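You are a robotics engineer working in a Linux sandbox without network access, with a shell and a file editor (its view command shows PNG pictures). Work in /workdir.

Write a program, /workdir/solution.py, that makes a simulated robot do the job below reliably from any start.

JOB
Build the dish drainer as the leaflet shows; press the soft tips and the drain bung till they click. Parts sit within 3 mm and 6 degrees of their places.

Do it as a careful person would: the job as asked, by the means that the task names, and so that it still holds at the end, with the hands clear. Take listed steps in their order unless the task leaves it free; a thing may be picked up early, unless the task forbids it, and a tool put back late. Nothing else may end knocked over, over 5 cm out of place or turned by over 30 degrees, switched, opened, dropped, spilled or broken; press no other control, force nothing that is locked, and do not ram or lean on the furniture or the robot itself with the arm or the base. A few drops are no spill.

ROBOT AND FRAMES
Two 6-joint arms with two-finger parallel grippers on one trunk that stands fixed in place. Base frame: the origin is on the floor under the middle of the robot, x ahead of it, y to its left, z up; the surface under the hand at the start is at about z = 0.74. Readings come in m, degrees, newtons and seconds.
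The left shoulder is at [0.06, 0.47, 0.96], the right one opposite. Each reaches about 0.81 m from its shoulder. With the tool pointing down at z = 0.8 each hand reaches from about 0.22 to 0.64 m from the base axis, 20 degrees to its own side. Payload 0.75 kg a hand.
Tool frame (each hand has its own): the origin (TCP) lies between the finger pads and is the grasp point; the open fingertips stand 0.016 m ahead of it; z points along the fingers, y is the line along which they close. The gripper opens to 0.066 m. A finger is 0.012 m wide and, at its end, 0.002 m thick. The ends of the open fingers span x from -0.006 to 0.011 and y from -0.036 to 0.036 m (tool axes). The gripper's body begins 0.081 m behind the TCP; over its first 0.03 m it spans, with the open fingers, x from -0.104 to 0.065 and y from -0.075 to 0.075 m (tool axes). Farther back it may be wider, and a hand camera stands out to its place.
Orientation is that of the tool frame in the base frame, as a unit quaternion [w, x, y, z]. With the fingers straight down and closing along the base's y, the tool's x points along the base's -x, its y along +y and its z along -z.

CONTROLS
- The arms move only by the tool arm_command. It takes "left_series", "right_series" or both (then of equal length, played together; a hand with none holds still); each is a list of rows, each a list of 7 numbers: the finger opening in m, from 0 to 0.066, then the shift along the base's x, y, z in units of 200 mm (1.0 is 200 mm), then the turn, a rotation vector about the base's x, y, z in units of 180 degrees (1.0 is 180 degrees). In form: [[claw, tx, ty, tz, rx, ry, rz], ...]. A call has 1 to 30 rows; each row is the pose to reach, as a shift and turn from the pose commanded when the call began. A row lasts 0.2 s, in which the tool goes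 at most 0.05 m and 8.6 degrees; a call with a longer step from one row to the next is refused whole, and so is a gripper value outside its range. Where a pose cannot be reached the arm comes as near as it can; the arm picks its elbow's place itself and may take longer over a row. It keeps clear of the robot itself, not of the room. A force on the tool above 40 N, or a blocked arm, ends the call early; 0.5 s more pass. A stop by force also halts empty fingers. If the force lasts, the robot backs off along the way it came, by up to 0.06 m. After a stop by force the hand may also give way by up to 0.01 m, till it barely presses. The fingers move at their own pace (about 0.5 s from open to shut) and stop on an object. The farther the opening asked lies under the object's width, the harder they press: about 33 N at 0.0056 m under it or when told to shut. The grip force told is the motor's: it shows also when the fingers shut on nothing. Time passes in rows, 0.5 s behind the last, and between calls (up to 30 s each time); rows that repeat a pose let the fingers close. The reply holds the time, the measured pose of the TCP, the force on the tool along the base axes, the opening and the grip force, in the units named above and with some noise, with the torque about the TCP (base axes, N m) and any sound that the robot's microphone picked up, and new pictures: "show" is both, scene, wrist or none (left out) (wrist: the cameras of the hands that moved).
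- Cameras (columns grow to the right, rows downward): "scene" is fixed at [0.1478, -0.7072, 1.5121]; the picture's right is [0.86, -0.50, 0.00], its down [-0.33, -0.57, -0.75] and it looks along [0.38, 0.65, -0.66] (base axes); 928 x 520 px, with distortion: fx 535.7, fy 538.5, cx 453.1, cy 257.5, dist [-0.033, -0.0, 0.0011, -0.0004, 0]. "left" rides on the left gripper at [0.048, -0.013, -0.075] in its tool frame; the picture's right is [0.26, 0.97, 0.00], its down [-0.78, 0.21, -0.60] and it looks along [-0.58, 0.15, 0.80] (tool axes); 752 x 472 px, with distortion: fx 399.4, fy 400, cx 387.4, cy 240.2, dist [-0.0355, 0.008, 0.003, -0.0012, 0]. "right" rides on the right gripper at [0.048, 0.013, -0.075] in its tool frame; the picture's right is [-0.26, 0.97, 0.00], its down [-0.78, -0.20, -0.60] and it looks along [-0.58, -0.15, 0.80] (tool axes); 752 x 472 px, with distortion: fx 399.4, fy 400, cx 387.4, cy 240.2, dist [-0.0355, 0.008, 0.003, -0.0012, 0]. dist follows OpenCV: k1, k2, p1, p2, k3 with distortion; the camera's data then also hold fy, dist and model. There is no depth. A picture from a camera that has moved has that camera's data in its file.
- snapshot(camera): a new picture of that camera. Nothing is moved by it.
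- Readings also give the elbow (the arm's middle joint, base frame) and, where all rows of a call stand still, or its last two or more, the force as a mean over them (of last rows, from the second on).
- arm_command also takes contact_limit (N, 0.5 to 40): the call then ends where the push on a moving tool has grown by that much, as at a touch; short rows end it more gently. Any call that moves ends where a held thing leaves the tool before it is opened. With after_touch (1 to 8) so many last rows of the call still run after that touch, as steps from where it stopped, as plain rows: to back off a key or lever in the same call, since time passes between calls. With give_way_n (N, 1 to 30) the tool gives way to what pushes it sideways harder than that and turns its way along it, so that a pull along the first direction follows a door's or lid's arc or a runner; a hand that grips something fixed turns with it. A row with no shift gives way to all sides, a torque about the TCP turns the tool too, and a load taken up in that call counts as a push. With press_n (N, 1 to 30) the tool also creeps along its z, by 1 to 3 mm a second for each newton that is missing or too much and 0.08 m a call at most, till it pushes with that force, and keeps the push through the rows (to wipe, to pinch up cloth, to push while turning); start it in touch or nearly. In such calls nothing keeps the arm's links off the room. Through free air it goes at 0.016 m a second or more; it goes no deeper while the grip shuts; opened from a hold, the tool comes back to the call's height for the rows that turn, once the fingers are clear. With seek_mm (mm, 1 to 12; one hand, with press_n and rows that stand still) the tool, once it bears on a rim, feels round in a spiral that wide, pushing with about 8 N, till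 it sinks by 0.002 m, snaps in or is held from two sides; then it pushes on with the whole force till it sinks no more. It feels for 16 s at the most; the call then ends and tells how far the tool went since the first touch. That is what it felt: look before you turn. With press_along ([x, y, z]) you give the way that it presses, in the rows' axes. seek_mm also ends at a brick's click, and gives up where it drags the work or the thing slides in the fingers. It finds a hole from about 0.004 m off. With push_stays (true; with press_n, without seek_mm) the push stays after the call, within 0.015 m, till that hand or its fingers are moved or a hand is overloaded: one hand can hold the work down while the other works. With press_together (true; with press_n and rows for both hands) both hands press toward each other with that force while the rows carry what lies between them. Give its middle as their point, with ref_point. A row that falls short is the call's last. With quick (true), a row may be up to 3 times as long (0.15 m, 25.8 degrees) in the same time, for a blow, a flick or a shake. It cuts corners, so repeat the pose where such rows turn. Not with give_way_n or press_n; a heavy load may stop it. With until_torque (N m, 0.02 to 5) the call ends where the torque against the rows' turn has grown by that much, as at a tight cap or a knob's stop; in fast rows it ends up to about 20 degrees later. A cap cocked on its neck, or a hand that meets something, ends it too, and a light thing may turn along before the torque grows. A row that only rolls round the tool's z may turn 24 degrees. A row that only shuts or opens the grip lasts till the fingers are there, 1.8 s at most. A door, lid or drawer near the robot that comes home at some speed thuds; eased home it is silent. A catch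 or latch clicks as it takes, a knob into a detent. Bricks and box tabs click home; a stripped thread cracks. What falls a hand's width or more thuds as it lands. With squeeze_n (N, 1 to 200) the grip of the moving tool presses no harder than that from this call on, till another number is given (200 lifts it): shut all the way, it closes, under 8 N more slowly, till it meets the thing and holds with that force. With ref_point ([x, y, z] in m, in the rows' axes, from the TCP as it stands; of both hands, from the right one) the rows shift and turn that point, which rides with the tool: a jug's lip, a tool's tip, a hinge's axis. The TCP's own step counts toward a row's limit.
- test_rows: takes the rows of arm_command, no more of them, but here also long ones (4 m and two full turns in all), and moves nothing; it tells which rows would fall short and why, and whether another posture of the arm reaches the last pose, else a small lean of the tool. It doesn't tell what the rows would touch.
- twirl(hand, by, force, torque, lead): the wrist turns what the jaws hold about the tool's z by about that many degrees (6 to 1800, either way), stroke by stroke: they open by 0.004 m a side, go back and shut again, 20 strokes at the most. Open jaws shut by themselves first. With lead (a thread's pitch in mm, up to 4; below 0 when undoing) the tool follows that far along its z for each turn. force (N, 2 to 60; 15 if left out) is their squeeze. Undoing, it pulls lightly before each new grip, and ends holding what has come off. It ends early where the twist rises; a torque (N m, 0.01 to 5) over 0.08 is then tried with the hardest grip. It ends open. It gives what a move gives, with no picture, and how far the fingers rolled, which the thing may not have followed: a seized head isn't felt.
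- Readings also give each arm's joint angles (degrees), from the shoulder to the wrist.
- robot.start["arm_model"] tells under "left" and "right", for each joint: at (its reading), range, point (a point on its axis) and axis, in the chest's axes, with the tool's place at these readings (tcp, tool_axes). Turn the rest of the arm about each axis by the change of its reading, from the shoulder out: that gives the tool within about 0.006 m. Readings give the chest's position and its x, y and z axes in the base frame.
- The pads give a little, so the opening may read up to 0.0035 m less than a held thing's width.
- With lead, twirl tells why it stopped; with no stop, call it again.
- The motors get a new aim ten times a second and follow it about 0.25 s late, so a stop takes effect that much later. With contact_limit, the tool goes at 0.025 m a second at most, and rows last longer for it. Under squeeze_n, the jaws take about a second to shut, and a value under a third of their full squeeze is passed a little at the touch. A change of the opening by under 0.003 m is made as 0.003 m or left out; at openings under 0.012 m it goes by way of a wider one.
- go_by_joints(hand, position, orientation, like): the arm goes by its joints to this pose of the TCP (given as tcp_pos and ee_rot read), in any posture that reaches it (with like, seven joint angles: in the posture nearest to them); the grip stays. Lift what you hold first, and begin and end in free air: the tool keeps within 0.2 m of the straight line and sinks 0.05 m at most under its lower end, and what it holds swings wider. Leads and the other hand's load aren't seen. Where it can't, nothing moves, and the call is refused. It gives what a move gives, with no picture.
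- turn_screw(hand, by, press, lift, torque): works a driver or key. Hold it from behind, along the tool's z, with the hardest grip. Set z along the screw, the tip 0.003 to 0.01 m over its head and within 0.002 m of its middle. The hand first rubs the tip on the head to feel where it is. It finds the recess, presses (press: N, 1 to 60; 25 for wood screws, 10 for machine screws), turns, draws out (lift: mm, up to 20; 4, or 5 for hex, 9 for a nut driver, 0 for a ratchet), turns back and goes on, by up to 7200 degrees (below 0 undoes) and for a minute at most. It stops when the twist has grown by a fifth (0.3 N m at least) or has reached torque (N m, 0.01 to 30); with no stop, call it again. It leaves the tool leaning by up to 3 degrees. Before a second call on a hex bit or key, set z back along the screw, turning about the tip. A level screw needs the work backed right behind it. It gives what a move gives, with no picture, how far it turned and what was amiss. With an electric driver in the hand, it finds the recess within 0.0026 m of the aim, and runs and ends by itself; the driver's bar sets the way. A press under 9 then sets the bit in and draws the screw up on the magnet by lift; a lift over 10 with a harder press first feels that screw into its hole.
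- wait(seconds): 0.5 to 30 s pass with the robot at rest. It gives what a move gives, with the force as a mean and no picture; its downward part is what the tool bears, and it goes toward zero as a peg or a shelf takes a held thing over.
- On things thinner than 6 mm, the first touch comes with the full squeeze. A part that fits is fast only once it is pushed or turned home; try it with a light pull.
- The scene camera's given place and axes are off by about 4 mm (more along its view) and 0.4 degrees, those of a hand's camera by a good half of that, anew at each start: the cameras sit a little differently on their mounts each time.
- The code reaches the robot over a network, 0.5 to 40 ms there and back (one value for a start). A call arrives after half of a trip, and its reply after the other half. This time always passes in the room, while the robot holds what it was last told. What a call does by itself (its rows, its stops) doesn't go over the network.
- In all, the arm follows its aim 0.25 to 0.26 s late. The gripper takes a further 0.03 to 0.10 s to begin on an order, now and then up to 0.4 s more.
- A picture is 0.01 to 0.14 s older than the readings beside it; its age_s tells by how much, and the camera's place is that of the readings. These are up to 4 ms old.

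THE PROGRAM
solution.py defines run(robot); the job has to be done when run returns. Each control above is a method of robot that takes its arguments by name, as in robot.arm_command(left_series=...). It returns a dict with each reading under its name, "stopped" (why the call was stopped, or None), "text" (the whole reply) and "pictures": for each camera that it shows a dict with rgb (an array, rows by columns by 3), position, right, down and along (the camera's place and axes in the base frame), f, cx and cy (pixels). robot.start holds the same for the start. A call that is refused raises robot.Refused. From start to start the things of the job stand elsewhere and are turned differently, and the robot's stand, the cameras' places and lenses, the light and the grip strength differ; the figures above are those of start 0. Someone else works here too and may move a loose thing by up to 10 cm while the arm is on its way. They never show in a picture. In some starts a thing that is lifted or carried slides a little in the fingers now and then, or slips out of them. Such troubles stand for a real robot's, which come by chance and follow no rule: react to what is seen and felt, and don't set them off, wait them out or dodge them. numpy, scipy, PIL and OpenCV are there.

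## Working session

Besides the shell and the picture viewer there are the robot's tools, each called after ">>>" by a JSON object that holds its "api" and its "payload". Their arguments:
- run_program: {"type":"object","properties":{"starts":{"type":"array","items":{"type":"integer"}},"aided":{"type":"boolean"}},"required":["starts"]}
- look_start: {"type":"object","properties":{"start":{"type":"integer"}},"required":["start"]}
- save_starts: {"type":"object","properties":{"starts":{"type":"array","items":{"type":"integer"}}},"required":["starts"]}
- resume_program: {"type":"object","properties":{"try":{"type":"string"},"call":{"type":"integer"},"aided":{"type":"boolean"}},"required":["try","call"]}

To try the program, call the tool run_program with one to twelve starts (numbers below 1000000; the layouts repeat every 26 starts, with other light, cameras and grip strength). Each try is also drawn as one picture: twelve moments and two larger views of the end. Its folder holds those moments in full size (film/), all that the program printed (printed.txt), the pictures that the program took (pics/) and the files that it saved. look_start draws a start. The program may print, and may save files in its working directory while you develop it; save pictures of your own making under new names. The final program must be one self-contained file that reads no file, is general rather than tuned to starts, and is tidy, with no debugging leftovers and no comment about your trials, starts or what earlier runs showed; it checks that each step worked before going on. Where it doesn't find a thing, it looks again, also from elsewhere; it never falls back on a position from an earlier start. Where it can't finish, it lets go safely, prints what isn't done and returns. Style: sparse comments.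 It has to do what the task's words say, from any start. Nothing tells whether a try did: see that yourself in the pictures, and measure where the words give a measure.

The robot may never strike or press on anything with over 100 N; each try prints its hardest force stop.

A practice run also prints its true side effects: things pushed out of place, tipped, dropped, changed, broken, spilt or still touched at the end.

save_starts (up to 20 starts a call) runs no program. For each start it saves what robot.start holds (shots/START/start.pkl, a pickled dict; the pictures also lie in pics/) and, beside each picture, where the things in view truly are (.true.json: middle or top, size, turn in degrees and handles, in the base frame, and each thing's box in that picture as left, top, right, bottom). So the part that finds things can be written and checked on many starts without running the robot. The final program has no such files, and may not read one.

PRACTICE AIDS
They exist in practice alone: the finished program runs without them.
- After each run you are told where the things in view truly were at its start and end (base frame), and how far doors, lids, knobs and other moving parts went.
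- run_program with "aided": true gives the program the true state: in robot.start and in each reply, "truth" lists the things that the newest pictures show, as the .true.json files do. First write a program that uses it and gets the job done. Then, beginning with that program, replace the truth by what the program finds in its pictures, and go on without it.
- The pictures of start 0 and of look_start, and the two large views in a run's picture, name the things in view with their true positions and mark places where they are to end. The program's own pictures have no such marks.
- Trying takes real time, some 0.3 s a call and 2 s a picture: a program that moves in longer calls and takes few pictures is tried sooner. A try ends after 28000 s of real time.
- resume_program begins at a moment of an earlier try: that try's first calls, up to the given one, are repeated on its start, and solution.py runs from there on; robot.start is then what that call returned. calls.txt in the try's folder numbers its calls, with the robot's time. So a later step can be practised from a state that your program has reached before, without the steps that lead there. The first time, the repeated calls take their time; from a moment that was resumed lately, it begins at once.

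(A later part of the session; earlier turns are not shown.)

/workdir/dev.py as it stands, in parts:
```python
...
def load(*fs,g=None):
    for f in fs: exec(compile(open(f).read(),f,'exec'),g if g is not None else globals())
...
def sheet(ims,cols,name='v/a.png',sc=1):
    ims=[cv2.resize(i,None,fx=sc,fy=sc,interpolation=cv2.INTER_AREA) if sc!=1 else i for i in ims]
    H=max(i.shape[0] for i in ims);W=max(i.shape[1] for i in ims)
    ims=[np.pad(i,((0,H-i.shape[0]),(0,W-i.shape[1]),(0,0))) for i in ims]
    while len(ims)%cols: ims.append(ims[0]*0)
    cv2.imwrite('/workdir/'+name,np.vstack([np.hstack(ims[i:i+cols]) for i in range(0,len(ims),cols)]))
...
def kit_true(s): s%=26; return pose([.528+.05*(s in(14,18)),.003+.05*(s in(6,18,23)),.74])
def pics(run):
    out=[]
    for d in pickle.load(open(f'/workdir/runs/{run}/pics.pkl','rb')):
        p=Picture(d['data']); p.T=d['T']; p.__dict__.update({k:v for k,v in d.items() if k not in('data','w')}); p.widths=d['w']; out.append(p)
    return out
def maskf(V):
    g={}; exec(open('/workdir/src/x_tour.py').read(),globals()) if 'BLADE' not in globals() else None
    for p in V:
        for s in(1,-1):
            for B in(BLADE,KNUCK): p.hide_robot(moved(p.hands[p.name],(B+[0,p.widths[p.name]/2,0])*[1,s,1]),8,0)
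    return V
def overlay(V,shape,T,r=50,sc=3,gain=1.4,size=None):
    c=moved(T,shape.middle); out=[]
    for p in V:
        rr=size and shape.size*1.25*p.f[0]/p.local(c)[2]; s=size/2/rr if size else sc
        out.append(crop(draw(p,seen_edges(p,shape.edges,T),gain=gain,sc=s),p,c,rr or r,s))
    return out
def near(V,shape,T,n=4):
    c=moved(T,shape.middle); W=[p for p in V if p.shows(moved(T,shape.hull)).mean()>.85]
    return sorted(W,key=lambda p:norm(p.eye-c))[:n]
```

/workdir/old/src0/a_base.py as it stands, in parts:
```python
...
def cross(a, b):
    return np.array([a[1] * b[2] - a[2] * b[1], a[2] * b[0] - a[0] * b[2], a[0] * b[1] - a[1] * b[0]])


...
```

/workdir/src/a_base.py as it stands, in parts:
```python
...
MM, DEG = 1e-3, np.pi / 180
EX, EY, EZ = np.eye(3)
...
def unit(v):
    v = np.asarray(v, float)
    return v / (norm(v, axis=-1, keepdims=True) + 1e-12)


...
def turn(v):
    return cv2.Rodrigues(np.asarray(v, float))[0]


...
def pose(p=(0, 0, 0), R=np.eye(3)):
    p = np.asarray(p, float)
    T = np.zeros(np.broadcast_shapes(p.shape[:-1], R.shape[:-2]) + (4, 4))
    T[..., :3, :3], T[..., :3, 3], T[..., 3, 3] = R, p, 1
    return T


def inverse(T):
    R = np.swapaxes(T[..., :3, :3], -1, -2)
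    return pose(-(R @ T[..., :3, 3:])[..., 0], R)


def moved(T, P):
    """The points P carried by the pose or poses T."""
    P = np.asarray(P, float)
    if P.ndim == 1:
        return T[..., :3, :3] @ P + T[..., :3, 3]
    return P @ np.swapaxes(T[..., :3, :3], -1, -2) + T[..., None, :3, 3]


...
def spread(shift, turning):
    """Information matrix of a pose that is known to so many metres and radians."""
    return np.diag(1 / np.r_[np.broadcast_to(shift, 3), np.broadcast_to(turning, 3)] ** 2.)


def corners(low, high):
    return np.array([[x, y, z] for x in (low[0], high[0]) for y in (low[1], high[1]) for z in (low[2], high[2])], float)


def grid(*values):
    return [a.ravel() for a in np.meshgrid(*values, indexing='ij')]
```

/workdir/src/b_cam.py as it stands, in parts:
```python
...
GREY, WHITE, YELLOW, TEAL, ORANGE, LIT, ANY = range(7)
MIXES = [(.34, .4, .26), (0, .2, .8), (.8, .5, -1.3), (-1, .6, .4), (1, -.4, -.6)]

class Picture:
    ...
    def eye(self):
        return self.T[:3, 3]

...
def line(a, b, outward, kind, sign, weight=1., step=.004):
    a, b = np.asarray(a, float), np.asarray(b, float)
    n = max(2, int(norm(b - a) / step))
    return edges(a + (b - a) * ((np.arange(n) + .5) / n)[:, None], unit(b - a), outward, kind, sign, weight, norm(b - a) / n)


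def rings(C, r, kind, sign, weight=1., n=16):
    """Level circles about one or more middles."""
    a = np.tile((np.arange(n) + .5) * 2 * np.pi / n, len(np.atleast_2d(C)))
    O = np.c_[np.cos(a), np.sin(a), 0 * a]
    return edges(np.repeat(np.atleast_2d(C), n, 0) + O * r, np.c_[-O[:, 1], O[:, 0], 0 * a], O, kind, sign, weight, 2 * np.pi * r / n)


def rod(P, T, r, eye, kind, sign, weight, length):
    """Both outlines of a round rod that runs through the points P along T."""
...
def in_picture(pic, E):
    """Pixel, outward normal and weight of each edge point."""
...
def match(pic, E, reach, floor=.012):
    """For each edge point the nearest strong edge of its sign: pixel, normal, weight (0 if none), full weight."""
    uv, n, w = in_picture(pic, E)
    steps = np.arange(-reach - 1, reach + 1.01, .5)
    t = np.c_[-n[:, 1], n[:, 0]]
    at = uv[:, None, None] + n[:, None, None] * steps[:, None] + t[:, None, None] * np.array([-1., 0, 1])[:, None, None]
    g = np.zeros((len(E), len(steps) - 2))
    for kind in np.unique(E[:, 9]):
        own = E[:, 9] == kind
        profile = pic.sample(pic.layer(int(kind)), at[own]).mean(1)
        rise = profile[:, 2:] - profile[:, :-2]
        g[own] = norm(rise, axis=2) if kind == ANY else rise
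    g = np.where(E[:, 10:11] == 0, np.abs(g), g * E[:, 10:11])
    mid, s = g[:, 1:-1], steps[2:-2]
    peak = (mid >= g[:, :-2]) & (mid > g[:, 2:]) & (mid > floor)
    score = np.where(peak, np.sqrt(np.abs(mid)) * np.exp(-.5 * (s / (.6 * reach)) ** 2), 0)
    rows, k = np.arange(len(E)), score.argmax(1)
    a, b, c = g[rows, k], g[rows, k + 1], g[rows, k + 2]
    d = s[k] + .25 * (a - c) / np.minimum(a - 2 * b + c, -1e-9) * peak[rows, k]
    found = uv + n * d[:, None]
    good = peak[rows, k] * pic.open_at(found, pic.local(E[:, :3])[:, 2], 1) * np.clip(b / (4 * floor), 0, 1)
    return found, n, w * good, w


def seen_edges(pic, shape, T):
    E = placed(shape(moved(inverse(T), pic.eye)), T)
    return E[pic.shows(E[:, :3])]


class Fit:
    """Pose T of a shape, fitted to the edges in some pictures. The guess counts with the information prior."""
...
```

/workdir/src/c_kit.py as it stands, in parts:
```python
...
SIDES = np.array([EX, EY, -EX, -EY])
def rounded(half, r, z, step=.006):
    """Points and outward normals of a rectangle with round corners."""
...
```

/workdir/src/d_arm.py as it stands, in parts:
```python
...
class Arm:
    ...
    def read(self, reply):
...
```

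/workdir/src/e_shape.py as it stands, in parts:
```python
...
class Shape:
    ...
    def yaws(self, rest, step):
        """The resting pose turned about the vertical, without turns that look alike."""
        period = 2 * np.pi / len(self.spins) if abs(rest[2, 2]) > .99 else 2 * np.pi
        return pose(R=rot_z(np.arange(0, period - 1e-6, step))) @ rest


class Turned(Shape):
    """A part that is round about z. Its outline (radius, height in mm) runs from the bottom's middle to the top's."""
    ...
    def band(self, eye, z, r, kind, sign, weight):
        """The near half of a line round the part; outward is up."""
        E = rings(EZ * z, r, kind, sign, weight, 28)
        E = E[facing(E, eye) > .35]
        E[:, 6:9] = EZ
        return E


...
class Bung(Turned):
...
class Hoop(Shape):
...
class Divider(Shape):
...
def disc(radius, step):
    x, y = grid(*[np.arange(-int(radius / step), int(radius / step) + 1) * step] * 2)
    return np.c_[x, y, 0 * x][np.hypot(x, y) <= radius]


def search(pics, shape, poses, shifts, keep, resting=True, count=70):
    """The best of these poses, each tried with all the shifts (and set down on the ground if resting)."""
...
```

View /workdir/v/a.png

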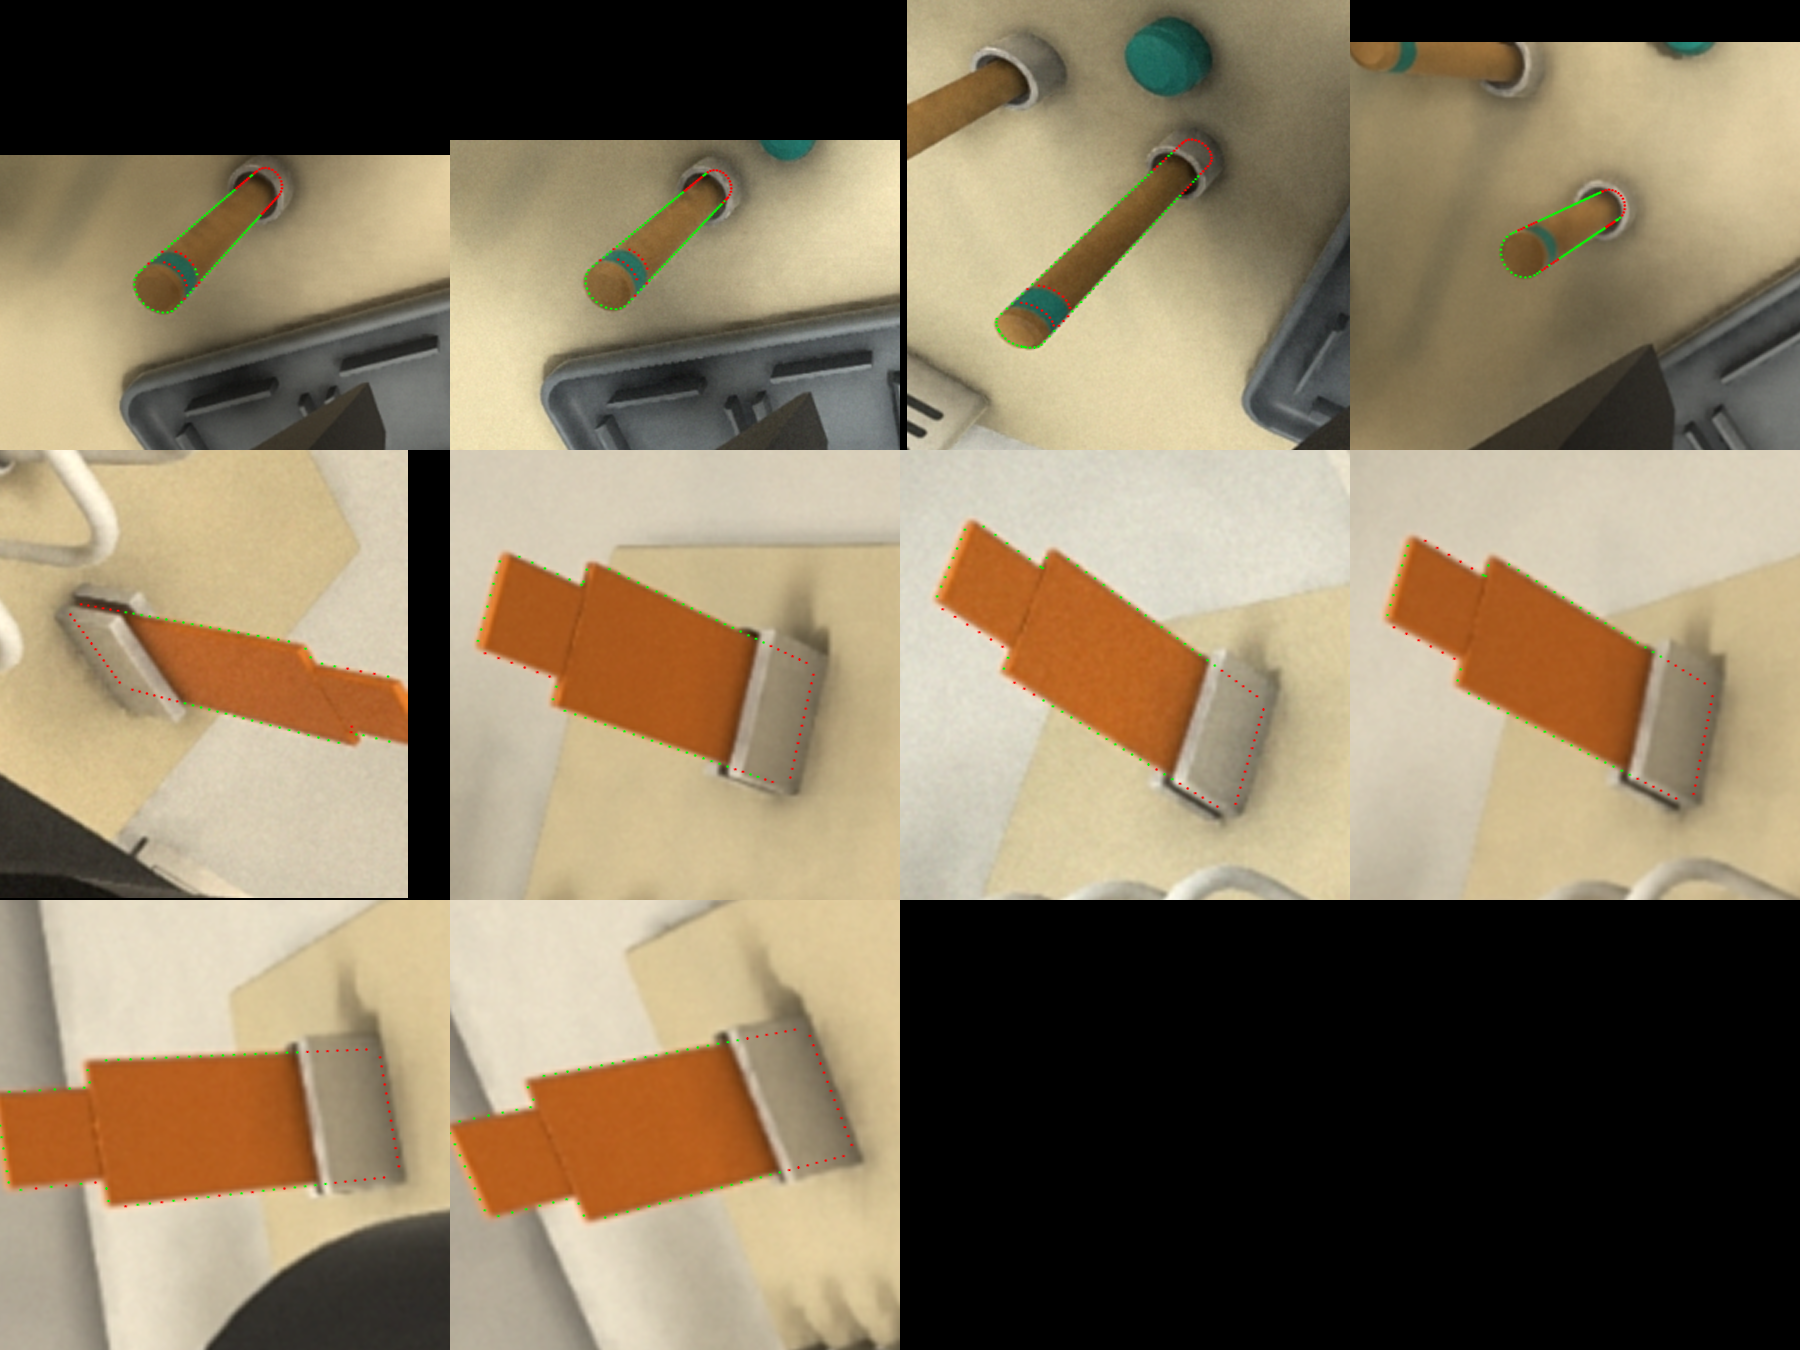

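```bash
cd /workdir && cat > pfit.py <<'E'
from dev import *
def cost(make,p,inst,update=False,reach=3):
    sh=make(p); c=0;n=0
    for it in inst:
        f=Fit(it['W'],sh.edges,it['G'],it['prior'],(reach,2),it['T'])
        if update: it['T']=f.T; it['share']=f.share
        for pic in it['W']:
            E=seen_edges(pic,sh.edges,f.T)
            if not len(E): continue
            uv,nn,w=in_picture(pic,E); fo,_,g,full=match(pic,E,reach)
            r=norm(fo-uv,axis=1); c+=(g*(1/(1+(r/.8)**2))).sum(); n+=full.sum()
    return -c/n
def pfit(make,p,inst,steps=(.6,.3,.15),free=None):
    p=dict(p); best=cost(make,p,inst,True,5); best=cost(make,p,inst,True)
    for s in steps:
        for rep in range(3):
            ch=False
            for k in free or p:
                for d in(s,-s):
                    while True:
                        q=dict(p); q[k]+=d; c=cost(make,q,inst)
                        if c<best-1e-4: p=q; best=cost(make,p,inst,True); ch=True
                        else: break
            if not ch: break
        print(round(best,3),{k:round(v,2) for k,v in p.items()},[round(i['share'],2) for i in inst])
    return p
def inst(W,T,pr): return dict(W=W,T=T,G=T,prior=pr)
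E
cat > t.py <<'E'
from pfit import *
V0=maskf(pics('010_start0')[:17]+pics('old0')); V3=maskf(pics('old3')); V18=maskf(pics('old18')); ims=[]
pr=spread(.01,20*DEG)
def true(s):
    d=json.load(open(glob.glob(f'shots/{s}/pics/*scene*.true.json')[0])); return d
d=true(0); print(d if isinstance(d,dict) else d[0])
E
python3 t.py | cut -c1-900
```

```text
{'time_s': 0.0, 'things': [{'name': 'plate hoop', 'centre': [0.518, 0.368, 0.798], 'size': [0.006, 0.097, 0.091], 'yaw': -90.0, 'tilt': 0, 'foot_top_z': [0.752, 0.843], 'box': [376, 153, 384, 177]}, {'name': 'plate hoop', 'centre': [0.518, 0.332, 0.798], 'size': [0.006, 0.097, 0.091], 'yaw': -90.0, 'tilt': 0, 'foot_top_z': [0.752, 0.843], 'box': [375, 159, 390, 185]}, {'name': 'plate hoop', 'centre': [0.518, 0.296, 0.798], 'size': [0.006, 0.097, 0.091], 'yaw': -90.0, 'tilt': 0, 'foot_top_z': [0.752, 0.843], 'box': [356, 167, 396, 193]}, {'name': 'plate hoop', 'centre': [0.518, 0.26, 0.798], 'size': [0.006, 0.097, 0.091], 'yaw': -90.0, 'tilt': 0, 'foot_top_z': [0.752, 0.843], 'box': [370, 174, 402, 201]}, {'name': 'plate hoop', 'centre': [0.518, 0.224, 0.798], 'size': [0.006, 0.097, 0.091], 'yaw': -90.0, 'tilt': 0, 'foot_top_z': [0.752, 0.843], 'box': [370, 182, 409, 213]}, {'name': 'plat
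```

```bash
cd /workdir && cat >> dev.py <<'E'
def things(s):
    out=json.load(open(glob.glob(f'/workdir/shots/{s%26}/pics/*scene*.true.json')[0]))['things']; K=inverse(kit_true(s))
    for t in out: t['c']=moved(K,t['centre'])
    return out
E
cat > t.py <<'E'
from pfit import *
VS={0:maskf(pics('010_start0')[:17]+pics('old0')),3:maskf(pics('old3')),18:maskf(pics('old18'))}; ims=[]
pr=spread(.01,20*DEG)
print({t['name'] for t in things(0)})
def mk_tip(p):
    s=Tip(); s.outline=np.array([(0,0),(p['r0'],0),(p['r'],p['z0']),(p['r'],p['z1']),(p['r1'],p['h']),(0,p['h'])])*MM
    def marks(eye):
        up=unit(eye-s.middle)[2]
        return [rings((0,0,0),p['hole']*MM,GREY,1,1.5,20)]*int(up<-.25)+[s.band(eye,z*MM,.009,GREY,sg,.5) for z,sg in((p['g0'],-1),(p['g1'],1)) if -.75<up<0]
    s.marks=marks; return s
I=[]; sh=Tip()
for s,V in VS.items():
    for t in things(s):
        if 'tip' in t['name']:
            T=pose(t['c'])@sh.rests[0]; W=[p for p in near(V,sh,T,5) if norm(p.eye-t['c'])<.3]
            if len(W)<2: continue
            S=search(W,sh,pose(t['c'])@np.concatenate([sh.yaws(r,30*DEG) for r in sh.rests]),disc(.004,.002),6)
            f=max((Fit(W,sh.edges,T,pr) for T in S),key=lambda f:f.support-f.missed); print(s,t['c']*1e3,t['tilt'],len(W),moved(f.T,sh.middle)*1e3,f.T[:3,2],round(f.share,2))
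            I.append(inst(W,f.T,pr))
p=pfit(mk_tip,dict(r0=7.8,r=9,z0=1.2,z1=16,r1=4.5,h=20,hole=5.2,g0=12.8,g1=13.8),I)
for i in I[:6]: ims+=overlay(i['W'][:2],mk_tip(p),i['T'],size=300)
def mk_b(p):
    s=Bung(); s.outline=np.array([(0,0),(p['a'],0),(p['s'],p['za']),(p['s'],p['zs']),(p['b'],p['zs']),(p['r'],p['zb']),(p['r'],p['zt']),(p['t'],p['h']),(0,p['h'])])*MM; return s
sh=Bung(); c=np.array((.137,.086,.021)); W=near(VS[0],sh,pose(c),7)
S=search(W,sh,pose(c)@sh.yaws(sh.rests[0],20*DEG),disc(.004,.002),3); f=max((Fit(W,sh.edges,T,pr) for T in S),key=lambda f:f.support-f.missed); I=[inst(W,f.T,pr)]
p=pfit(mk_b,dict(a=4.3,s=5.5,za=1.2,zs=8,b=7.8,r=9,zb=9.2,zt=22.5,t=7.5,h=24),I); ims+=overlay(W[:6],mk_b(p),I[0]['T'],size=300); print(moved(I[0]['T'],sh.middle),I[0]['T'][:3,2])
sheet(ims,6)
E
time python3 t.py | cut -c1-900
```

```text
{'white cutlery cup', 'teal cutlery cup', 'bamboo peg', 'soft peg tip', 'plate hoop', 'orange cup divider'}
0 [-167. -364.   10.] 90 2 [-168.68 -364.37   10.14] [ 0.97 -0.24 -0.07] 0.62
0 [-131. -269.   10.] 0 2 [-131.17 -268.85   10.01] [0.02 0.06 1.  ] 0.89
0 [ -48. -235.   22.] 0 5 [ -48.36 -234.57   22.84] [-0.08  0.07  0.99] 0.85
3 [-132.   -3.   10.] 0 5 [-131.98   -2.94   10.35] [0.02 0.   1.  ] 0.98
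3 [ -26. -219.   22.] 0 5 [ -26.14 -218.95   22.45] [-0.05  0.04  1.  ] 0.99
18 [ -27. -295.   22.] 0 3 [ -27.02 -295.05   22.41] [0.02 0.   1.  ] 0.96
18 [  48. -307.   22.] 0 3 [  47.92 -307.19   21.25] [-0.01 -0.02  1.  ] 0.95
18 [ -84. -317.   22.] 0 2 [ -84.05 -317.13   22.28] [-0.02  0.01  1.  ] 1.0
-0.742 {'r0': 6.0, 'r': 9, 'z0': 1.8, 'z1': 15.4, 'r1': 5.7, 'h': 20, 'hole': 4.0, 'g0': 14.0, 'g1': 12.6} [np.float64(0.69), np.float64(0.87), np.float64(0.85), np.float64(0.92), np.float64(1.0), np.float64(0.98), np.float64(0.96), np.float64(1.0)]
-0.742 {'r0': 6.0, 'r': 9, 'z0': 1.8, 'z1': 15.4, 'r1': 5.7, 'h': 20, 'hole': 4.0, 'g0': 14.0, 'g1': 12.6} [np.float64(0.69), np.float64(0.87), np.float64(0.85), np.float64(0.92), np.float64(1.0), np.float64(0.98), np.float64(0.96), np.float64(1.0)]
-0.742 {'r0': 6.0, 'r': 9, 'z0': 1.8, 'z1': 15.4, 'r1': 5.7, 'h': 20, 'hole': 4.0, 'g0': 14.0, 'g1': 12.6} [np.float64(0.69), np.float64(0.87), np.float64(0.85), np.float64(0.92), np.float64(1.0), np.float64(0.98), np.float64(0.96), np.float64(1.0)]
-0.798 {'a': 5.5, 's': 5.5, 'za': 0.6, 'zs': 8, 'b': 7.8, 'r': 8.4, 'zb': 8.6, 'zt': 22.5, 't': 7.5, 'h': 24.6} [np.float64(0.95)]
-0.837 {'a': 4.9, 's': 5.5, 'za': 0.9, 'zs': 8, 'b': 7.2, 'r': 8.4, 'zb': 9.2, 'zt': 22.5, 't': 7.2, 'h': 25.2} [np.float64(0.96)]
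-0.852 {'a': 4.75, 's': 5.65, 'za': 1.35, 'zs': 7.85, 'b': 6.75, 'r': 8.4, 'zb': 9.2, 'zt': 22.5, 't': 7.2, 'h': 25.2} [np.float64(0.97)]
[0.14 0.09 0.02] [-0.99 -0.15  0.02]
real	0m20.584s
user	0m19.883s
sys	0m0.688s
```

View /workdir/v/a.png

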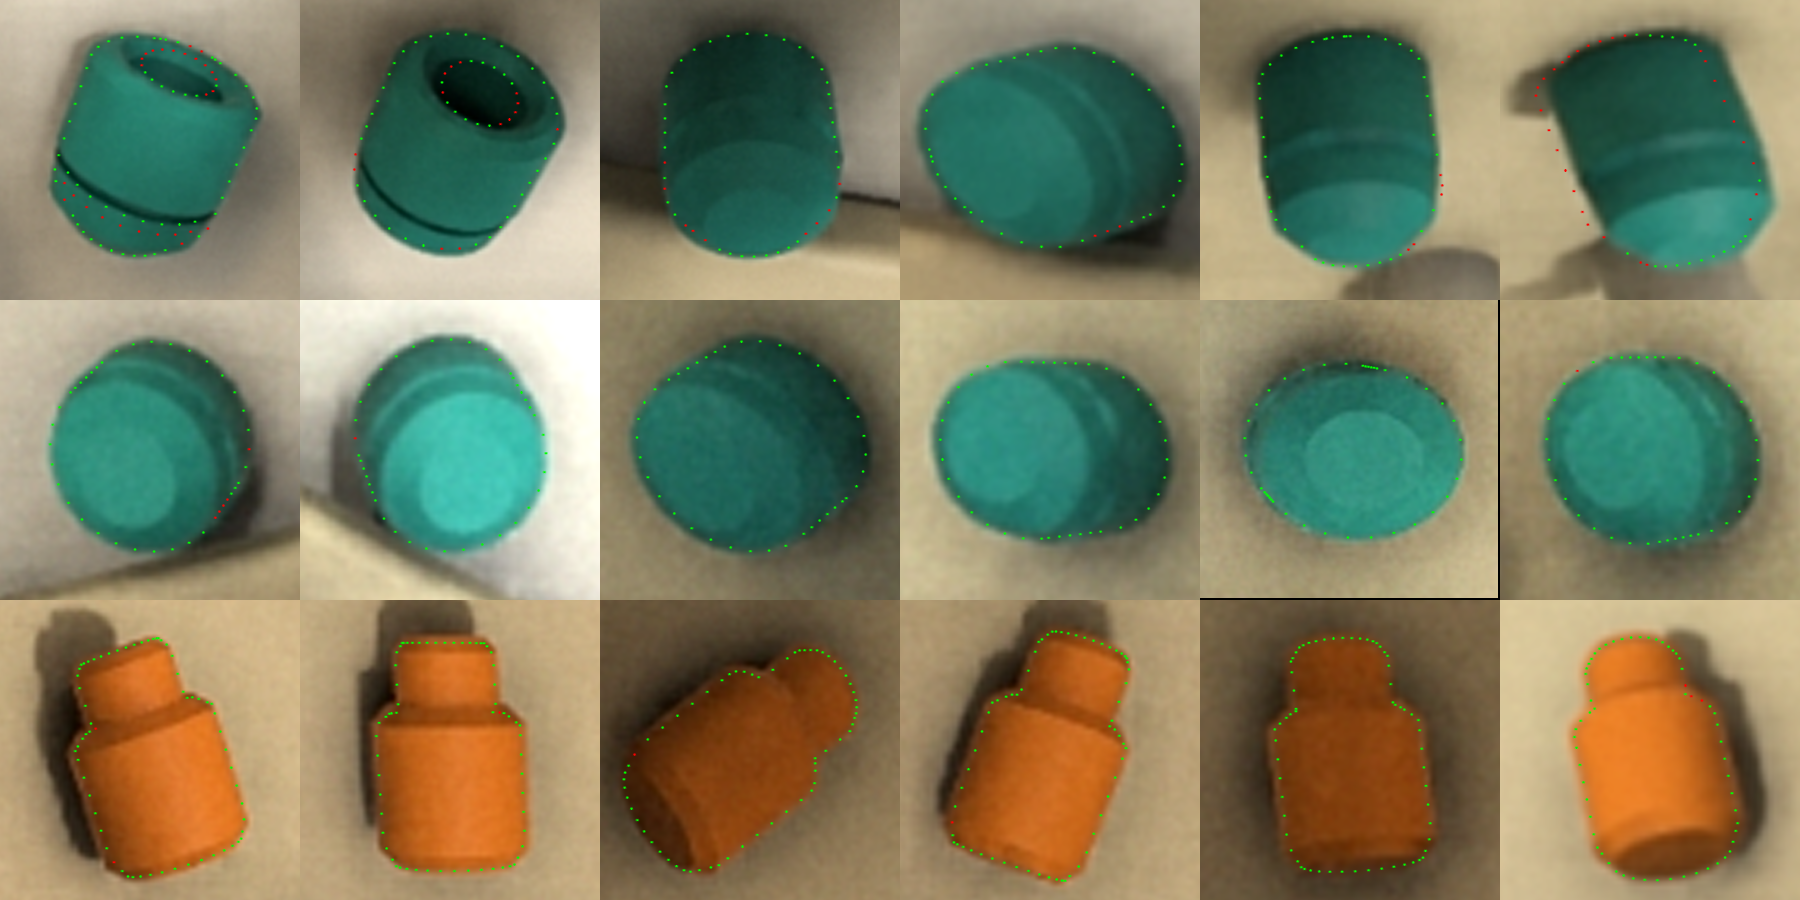

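```bash
cd /workdir && sed -i 's/(1, -.4, -.6)\]/(1, -.8, -.2)]/' src/b_cam.py && cat > t.py <<'E'
from pfit import *
VS={0:maskf(pics('010_start0')[:17]+pics('old0')),3:maskf(pics('old3')),18:maskf(pics('old18'))}; ims=[]
pr=spread(.01,20*DEG)
def mk_cup(p,ribbed=True):
    class C(Cup):
      def edges(self,eye):
        H=.085; out=[]; half=lambda z:(p['lo']+(p['hi']-p['lo'])*z/H)*MM; cr=p['cr']*MM
        for z,up in((0,-1),(H,1)):
            rim,o=rounded(np.full(2,half(z)),cr,z,.005); seen=((eye-rim)*o).sum(1)>0
            E=edges(rim,np.cross(EZ,o),unit(o+EZ*up),*self.layer,.7 if z else .4,.004); out.append(E[seen!=((eye[2]-z)*up>0)])
        for c in corners((-1,-1,0),(1,1,0))[::2]:
            z=np.linspace(.004,.081,16); E=rod(c*(half(z)-cr)[:,None]+np.outer(z,EZ),EZ,cr,eye,*self.layer,.7,.005); out.append(E[(E[:,6:8]*c[:2]>=0).all(1)])
        if unit(eye-EZ*H)[2]>.2: out.append(edges(rim-o*p['wall']*MM,np.cross(EZ,o),o,GREY,1,.7,.004)[seen])
        lv=(np.arange(5)*p['pitch']/4+p['s0'])*MM; u,z,s=grid(np.linspace(-.012,.012,6),lv,(-1,1)); ends,level=grid((-1,1),lv); layer=TEAL if self.ribbed else GREY
        for o in SIDES:
            if unit(eye-o*.026-EZ*.04)@o>.25:
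                t=np.cross(EZ,o)
                out.append(edges(np.outer(half(z),o)+np.outer(u,t)+np.outer(z+s*p['sh']*MM,EZ),t,np.outer(s,EZ),layer,1,1,.005))
                out.append(edges(np.outer(half(level),o)+np.outer(ends*p['sw']*MM,t)+np.outer(level,EZ),EZ,np.outer(ends,t),layer,1,1,.003))
        return np.vstack(out)
    return C(ribbed)
p0=dict(lo=24,hi=26,cr=5,wall=2.2,pitch=40,s0=21,sh=2,sw=16.5)
for rb,nm in((True,'teal'),(False,'white')):
  I=[]; sh=mk_cup(p0,rb)
  for s,V in VS.items():
    for t in things(s):
        if nm in t['name']:
            W=[p for p in near(V,sh,pose(t['c'])@sh.rests[0],5) if norm(p.eye-t['c'])<.4]
            if len(W)<2: continue
            Rs=[turn(np.array([np.cos(a),np.sin(a),0])*t['tilt']*DEG) for a in np.arange(0,6.28,.5 if t['tilt'] else 7)]
            S=search(W,sh,np.concatenate([pose(t['c'],R)@sh.yaws(sh.rests[0],10*DEG) for R in Rs]),disc(.004,.002),4,False)
            f=max((Fit(W,sh.edges,T,pr) for T in S),key=lambda f:f.support-f.missed); print(s,t['c']*1e3,t['tilt'],len(W),moved(f.T,sh.middle)*1e3,f.T[:3,2],round(f.share,2))
            I.append(inst(W,f.T,pr))
  p=pfit(lambda p:mk_cup(p,rb),p0,I,(.6,.3))
  for i in I[:2]: ims+=overlay(i['W'][:3],mk_cup(p,rb),i['T'],size=450); print(i['T'][:3,3])
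sheet(ims,4)
E
time python3 t.py | cut -c1-900
```

```text
0 [ 131. -254.   54.] 0 3 [ 129.53 -253.16   54.08] [ 0.05 -0.02  1.  ] 0.7
18 [ 147. -172.   54.] 0 5 [ 146.17 -172.43   53.38] [0.04 0.01 1.  ] 0.65
-0.692 {'lo': 25.2, 'hi': 25.4, 'cr': 5.6, 'wall': 2.8, 'pitch': 39.4, 's0': 20.4, 'sh': 2, 'sw': 16.5} [np.float64(0.87), np.float64(0.8)]
-0.708 {'lo': 25.5, 'hi': 25.4, 'cr': 5.9, 'wall': 2.5, 'pitch': 39.7, 's0': 20.1, 'sh': 2, 'sw': 16.5} [np.float64(0.88), np.float64(0.82)]
[ 0.13 -0.25  0.01]
[ 0.15 -0.17  0.01]Traceback (most recent call last):
  File "/workdir/t.py", line 34, in <module>
    p=pfit(lambda p:mk_cup(p,rb),p0,I,(.6,.3))
  File "/workdir/pfit.py", line 14, in pfit
    p=dict(p); best=cost(make,p,inst,True,5); best=cost(make,p,inst,True)
                    ~~~~^^^^^^^^^^^^^^^^^^^^
  File "/workdir/pfit.py", line 12, in cost
    return -c/n
           ~~^~
ZeroDivisionError: division by zero

real	0m6.703s
user	0m6.331s
sys	0m0.364s
```

View /workdir/v/a.png

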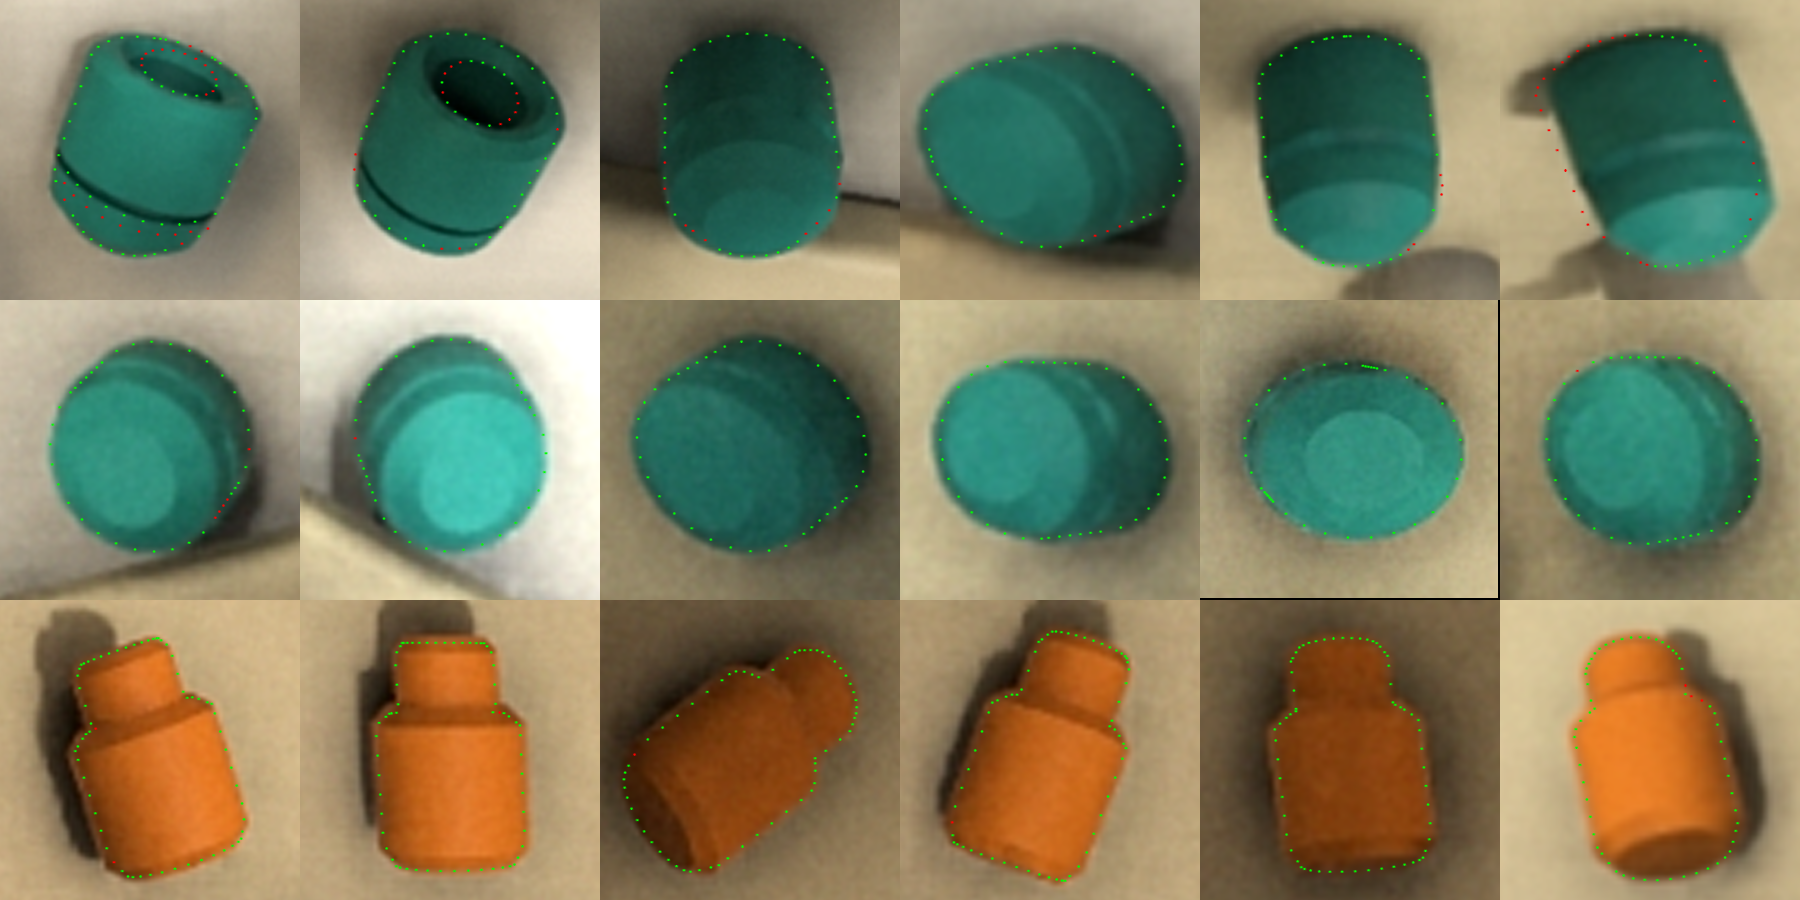

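```bash
cd /workdir && python3 - <<'E'
s=open('src/b_cam.py').read()
s=s.replace("""    found = uv + n * d[:, None]
""","""    found = uv + n * (d - E[:, 10] * BLEED[E[:, 9].astype(int)])[:, None]
""")
s=s.replace("(1, -.8, -.2)]\n","(1, -.8, -.2)]\nBLEED = np.array([0, 0, 0, .5, .3, 0, 0])  # pixels by which a pale ground eats into a strong colour\n")
open('src/b_cam.py','w').write(s)
E
cat > t.py <<'E'
from pfit import *
VS={0:maskf(pics('010_start0')[:17]+pics('old0')),3:maskf(pics('old3')),18:maskf(pics('old18'))}; ims=[]
pr=spread([.001,.001,.0002],1*DEG)
def above(sh,z):
    e=sh.edges; sh.edges=lambda eye:(lambda E:E[E[:,2]>z])(e(eye)); return sh
def mk_peg(p):
    s=Peg(); s.outline=np.array([(0,0),(4,0),(p['r'],1),(p['r'],p['h']-p['c']),(p['r']-p['c'],p['h']),(0,p['h'])])*MM
    b=[p['b0']*MM,p['b1']*MM]
    def e(eye):
        E=Turned.edges(s,eye); E=E[(E[:,2]<b[0]-.001)|(E[:,2]>b[1]+.001)]
        return np.vstack([E]+[s.band(eye,z,.005,TEAL,sg,3) for z,sg in zip(b,(1,-1))])
    s.edges=e; return above(s,.025)
I=[inst(near(V,Peg(),T,4),T,pr) for V in VS.values() for T in(pose((.005,-.205,.012)),pose((.005,-.305,.012)))]
p=pfit(mk_peg,dict(r=5,h=100,c=1,b0=89,b1=96),I,(1,.4,.2)); print([i['T'][:3,3]*1e3 for i in I])
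def mk_hoop(p):
    class H(Hoop): WIRE,HALF,TOP,BEND=[p[k]*MM for k in('w','half','top','bend')]
    H.add_grasp=lambda *a:0
    return above(H(),.02)
I=[inst(near(V,Hoop(),T,5),T,pr) for V in VS.values() for T in(pose((-.01,.185,.012)),)]
p=pfit(mk_hoop,dict(w=3,half=45,top=88,bend=20),I,(1,.4,.2)); print([i['T'][:3,3]*1e3 for i in I])
ims+=overlay(I[0]['W'][:4],mk_hoop(p),I[0]['T'],size=450)
def mk_div(p):
    class D(Divider): OUTLINE=np.array([(p['a'],0),(p['a'],p['h']),(p['t'],p['h']),(p['t'],p['H']),(-p['t'],p['H']),(-p['t'],p['h']),(-p['a'],p['h']),(-p['a'],0),(p['a'],0)])*MM
    D.add_grasp=lambda *a:0
    return above(D(),.025)
I=[inst(near(V,Divider(),T,6),T,pr) for V in VS.values() for T in(pose((.13,.29,.012)),)]
p=pfit(mk_div,dict(a=22,h=80,t=13,H=102),I,(1,.4,.2)); print([i['T'][:3,3]*1e3 for i in I])
def mk_hold(p):
    class S:
        def edges(self,eye):
            s=np.sign(eye[1]); y=s*p['y']*MM; a=p['a']*MM; h=p['h']*MM
            return np.vstack([line((-a,y,h),(a,y,h),EZ,GREY,1),line((-a,y,0),(a,y,0),-EZ,ANY,0),line((a,y,0),(a,y,h),EX,ANY,0),line((-a,y,0),(-a,y,h),-EX,ANY,0),line((-.018,s*p['i']*MM,h),(.018,s*p['i']*MM,h),EZ,ORANGE,1)])
    return S()
for i in I: i['prior']=spread(1e-5,1e-4); i['T']=i['G']
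p=pfit(mk_hold,dict(a=26,y=5,h=20,i=2),I,(1,.4))
sh=mk_hold(p); sh.middle=EZ*.01; sh.size=.03
ims+=overlay(I[0]['W'][:4],sh,I[0]['T'],size=450)
sheet(ims,4)
E
time python3 t.py | cut -c1-400
```

```text
-0.786 {'r': 5, 'h': 100, 'c': 1, 'b0': 88, 'b1': 96} [np.float64(0.92), np.float64(0.94), np.float64(0.96), 0.0, np.float64(0.93), np.float64(0.84)]
-0.786 {'r': 5, 'h': 100, 'c': 1, 'b0': 88, 'b1': 96} [np.float64(0.92), np.float64(0.94), np.float64(0.96), 0.0, np.float64(0.93), np.float64(0.84)]
-0.798 {'r': 4.8, 'h': 100.2, 'c': 1, 'b0': 88.2, 'b1': 96} [np.float64(0.91), np.float64(0.95), np.float64(0.95), 0.0, np.float64(0.92), np.float64(0.83)]
[array([   4.6 , -204.94,   12.31]), array([   5.23, -305.25,   12.02]), array([   4.41, -205.09,   12.27]), array([   5., -305.,   12.]), array([   4.55, -204.84,   12.28]), array([   4.45, -304.63,   12.35])]
-0.778 {'w': 3, 'half': 45, 'top': 89, 'bend': 22} [np.float64(0.88), np.float64(0.91), np.float64(0.9)]
-0.778 {'w': 3, 'half': 45, 'top': 89, 'bend': 22} [np.float64(0.88), np.float64(0.91), np.float64(0.9)]
-0.778 {'w': 3, 'half': 45, 'top': 89, 'bend': 22} [np.float64(0.88), np.float64(0.91), np.float64(0.9)]
[array([-10.07, 184.79,  11.86]), array([ -9.98, 185.08,  11.85]), array([ -9.91, 185.03,  11.94])]
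-0.856 {'a': 22, 'h': 80, 't': 13, 'H': 102} [np.float64(0.98), np.float64(0.98), np.float64(1.0)]
-0.929 {'a': 21.6, 'h': 80, 't': 13.4, 'H': 102} [np.float64(0.98), np.float64(0.98), np.float64(1.0)]
-0.929 {'a': 21.6, 'h': 80, 't': 13.4, 'H': 102} [np.float64(0.98), np.float64(0.98), np.float64(1.0)]
[array([130.1 , 289.85,  12.08]), array([130.24, 290.16,  12.02]), array([130.38, 290.23,  11.99])]
-0.678 {'a': 26, 'y': 7, 'h': 23, 'i': -1} [np.float64(0.89), np.float64(0.74), np.float64(0.88)]
-0.713 {'a': 26.0, 'y': 7.4, 'h': 23.4, 'i': 0.2} [np.float64(0.93), np.float64(0.83), np.float64(0.88)]
real	0m11.659s
user	0m10.605s
sys	0m0.906s
```

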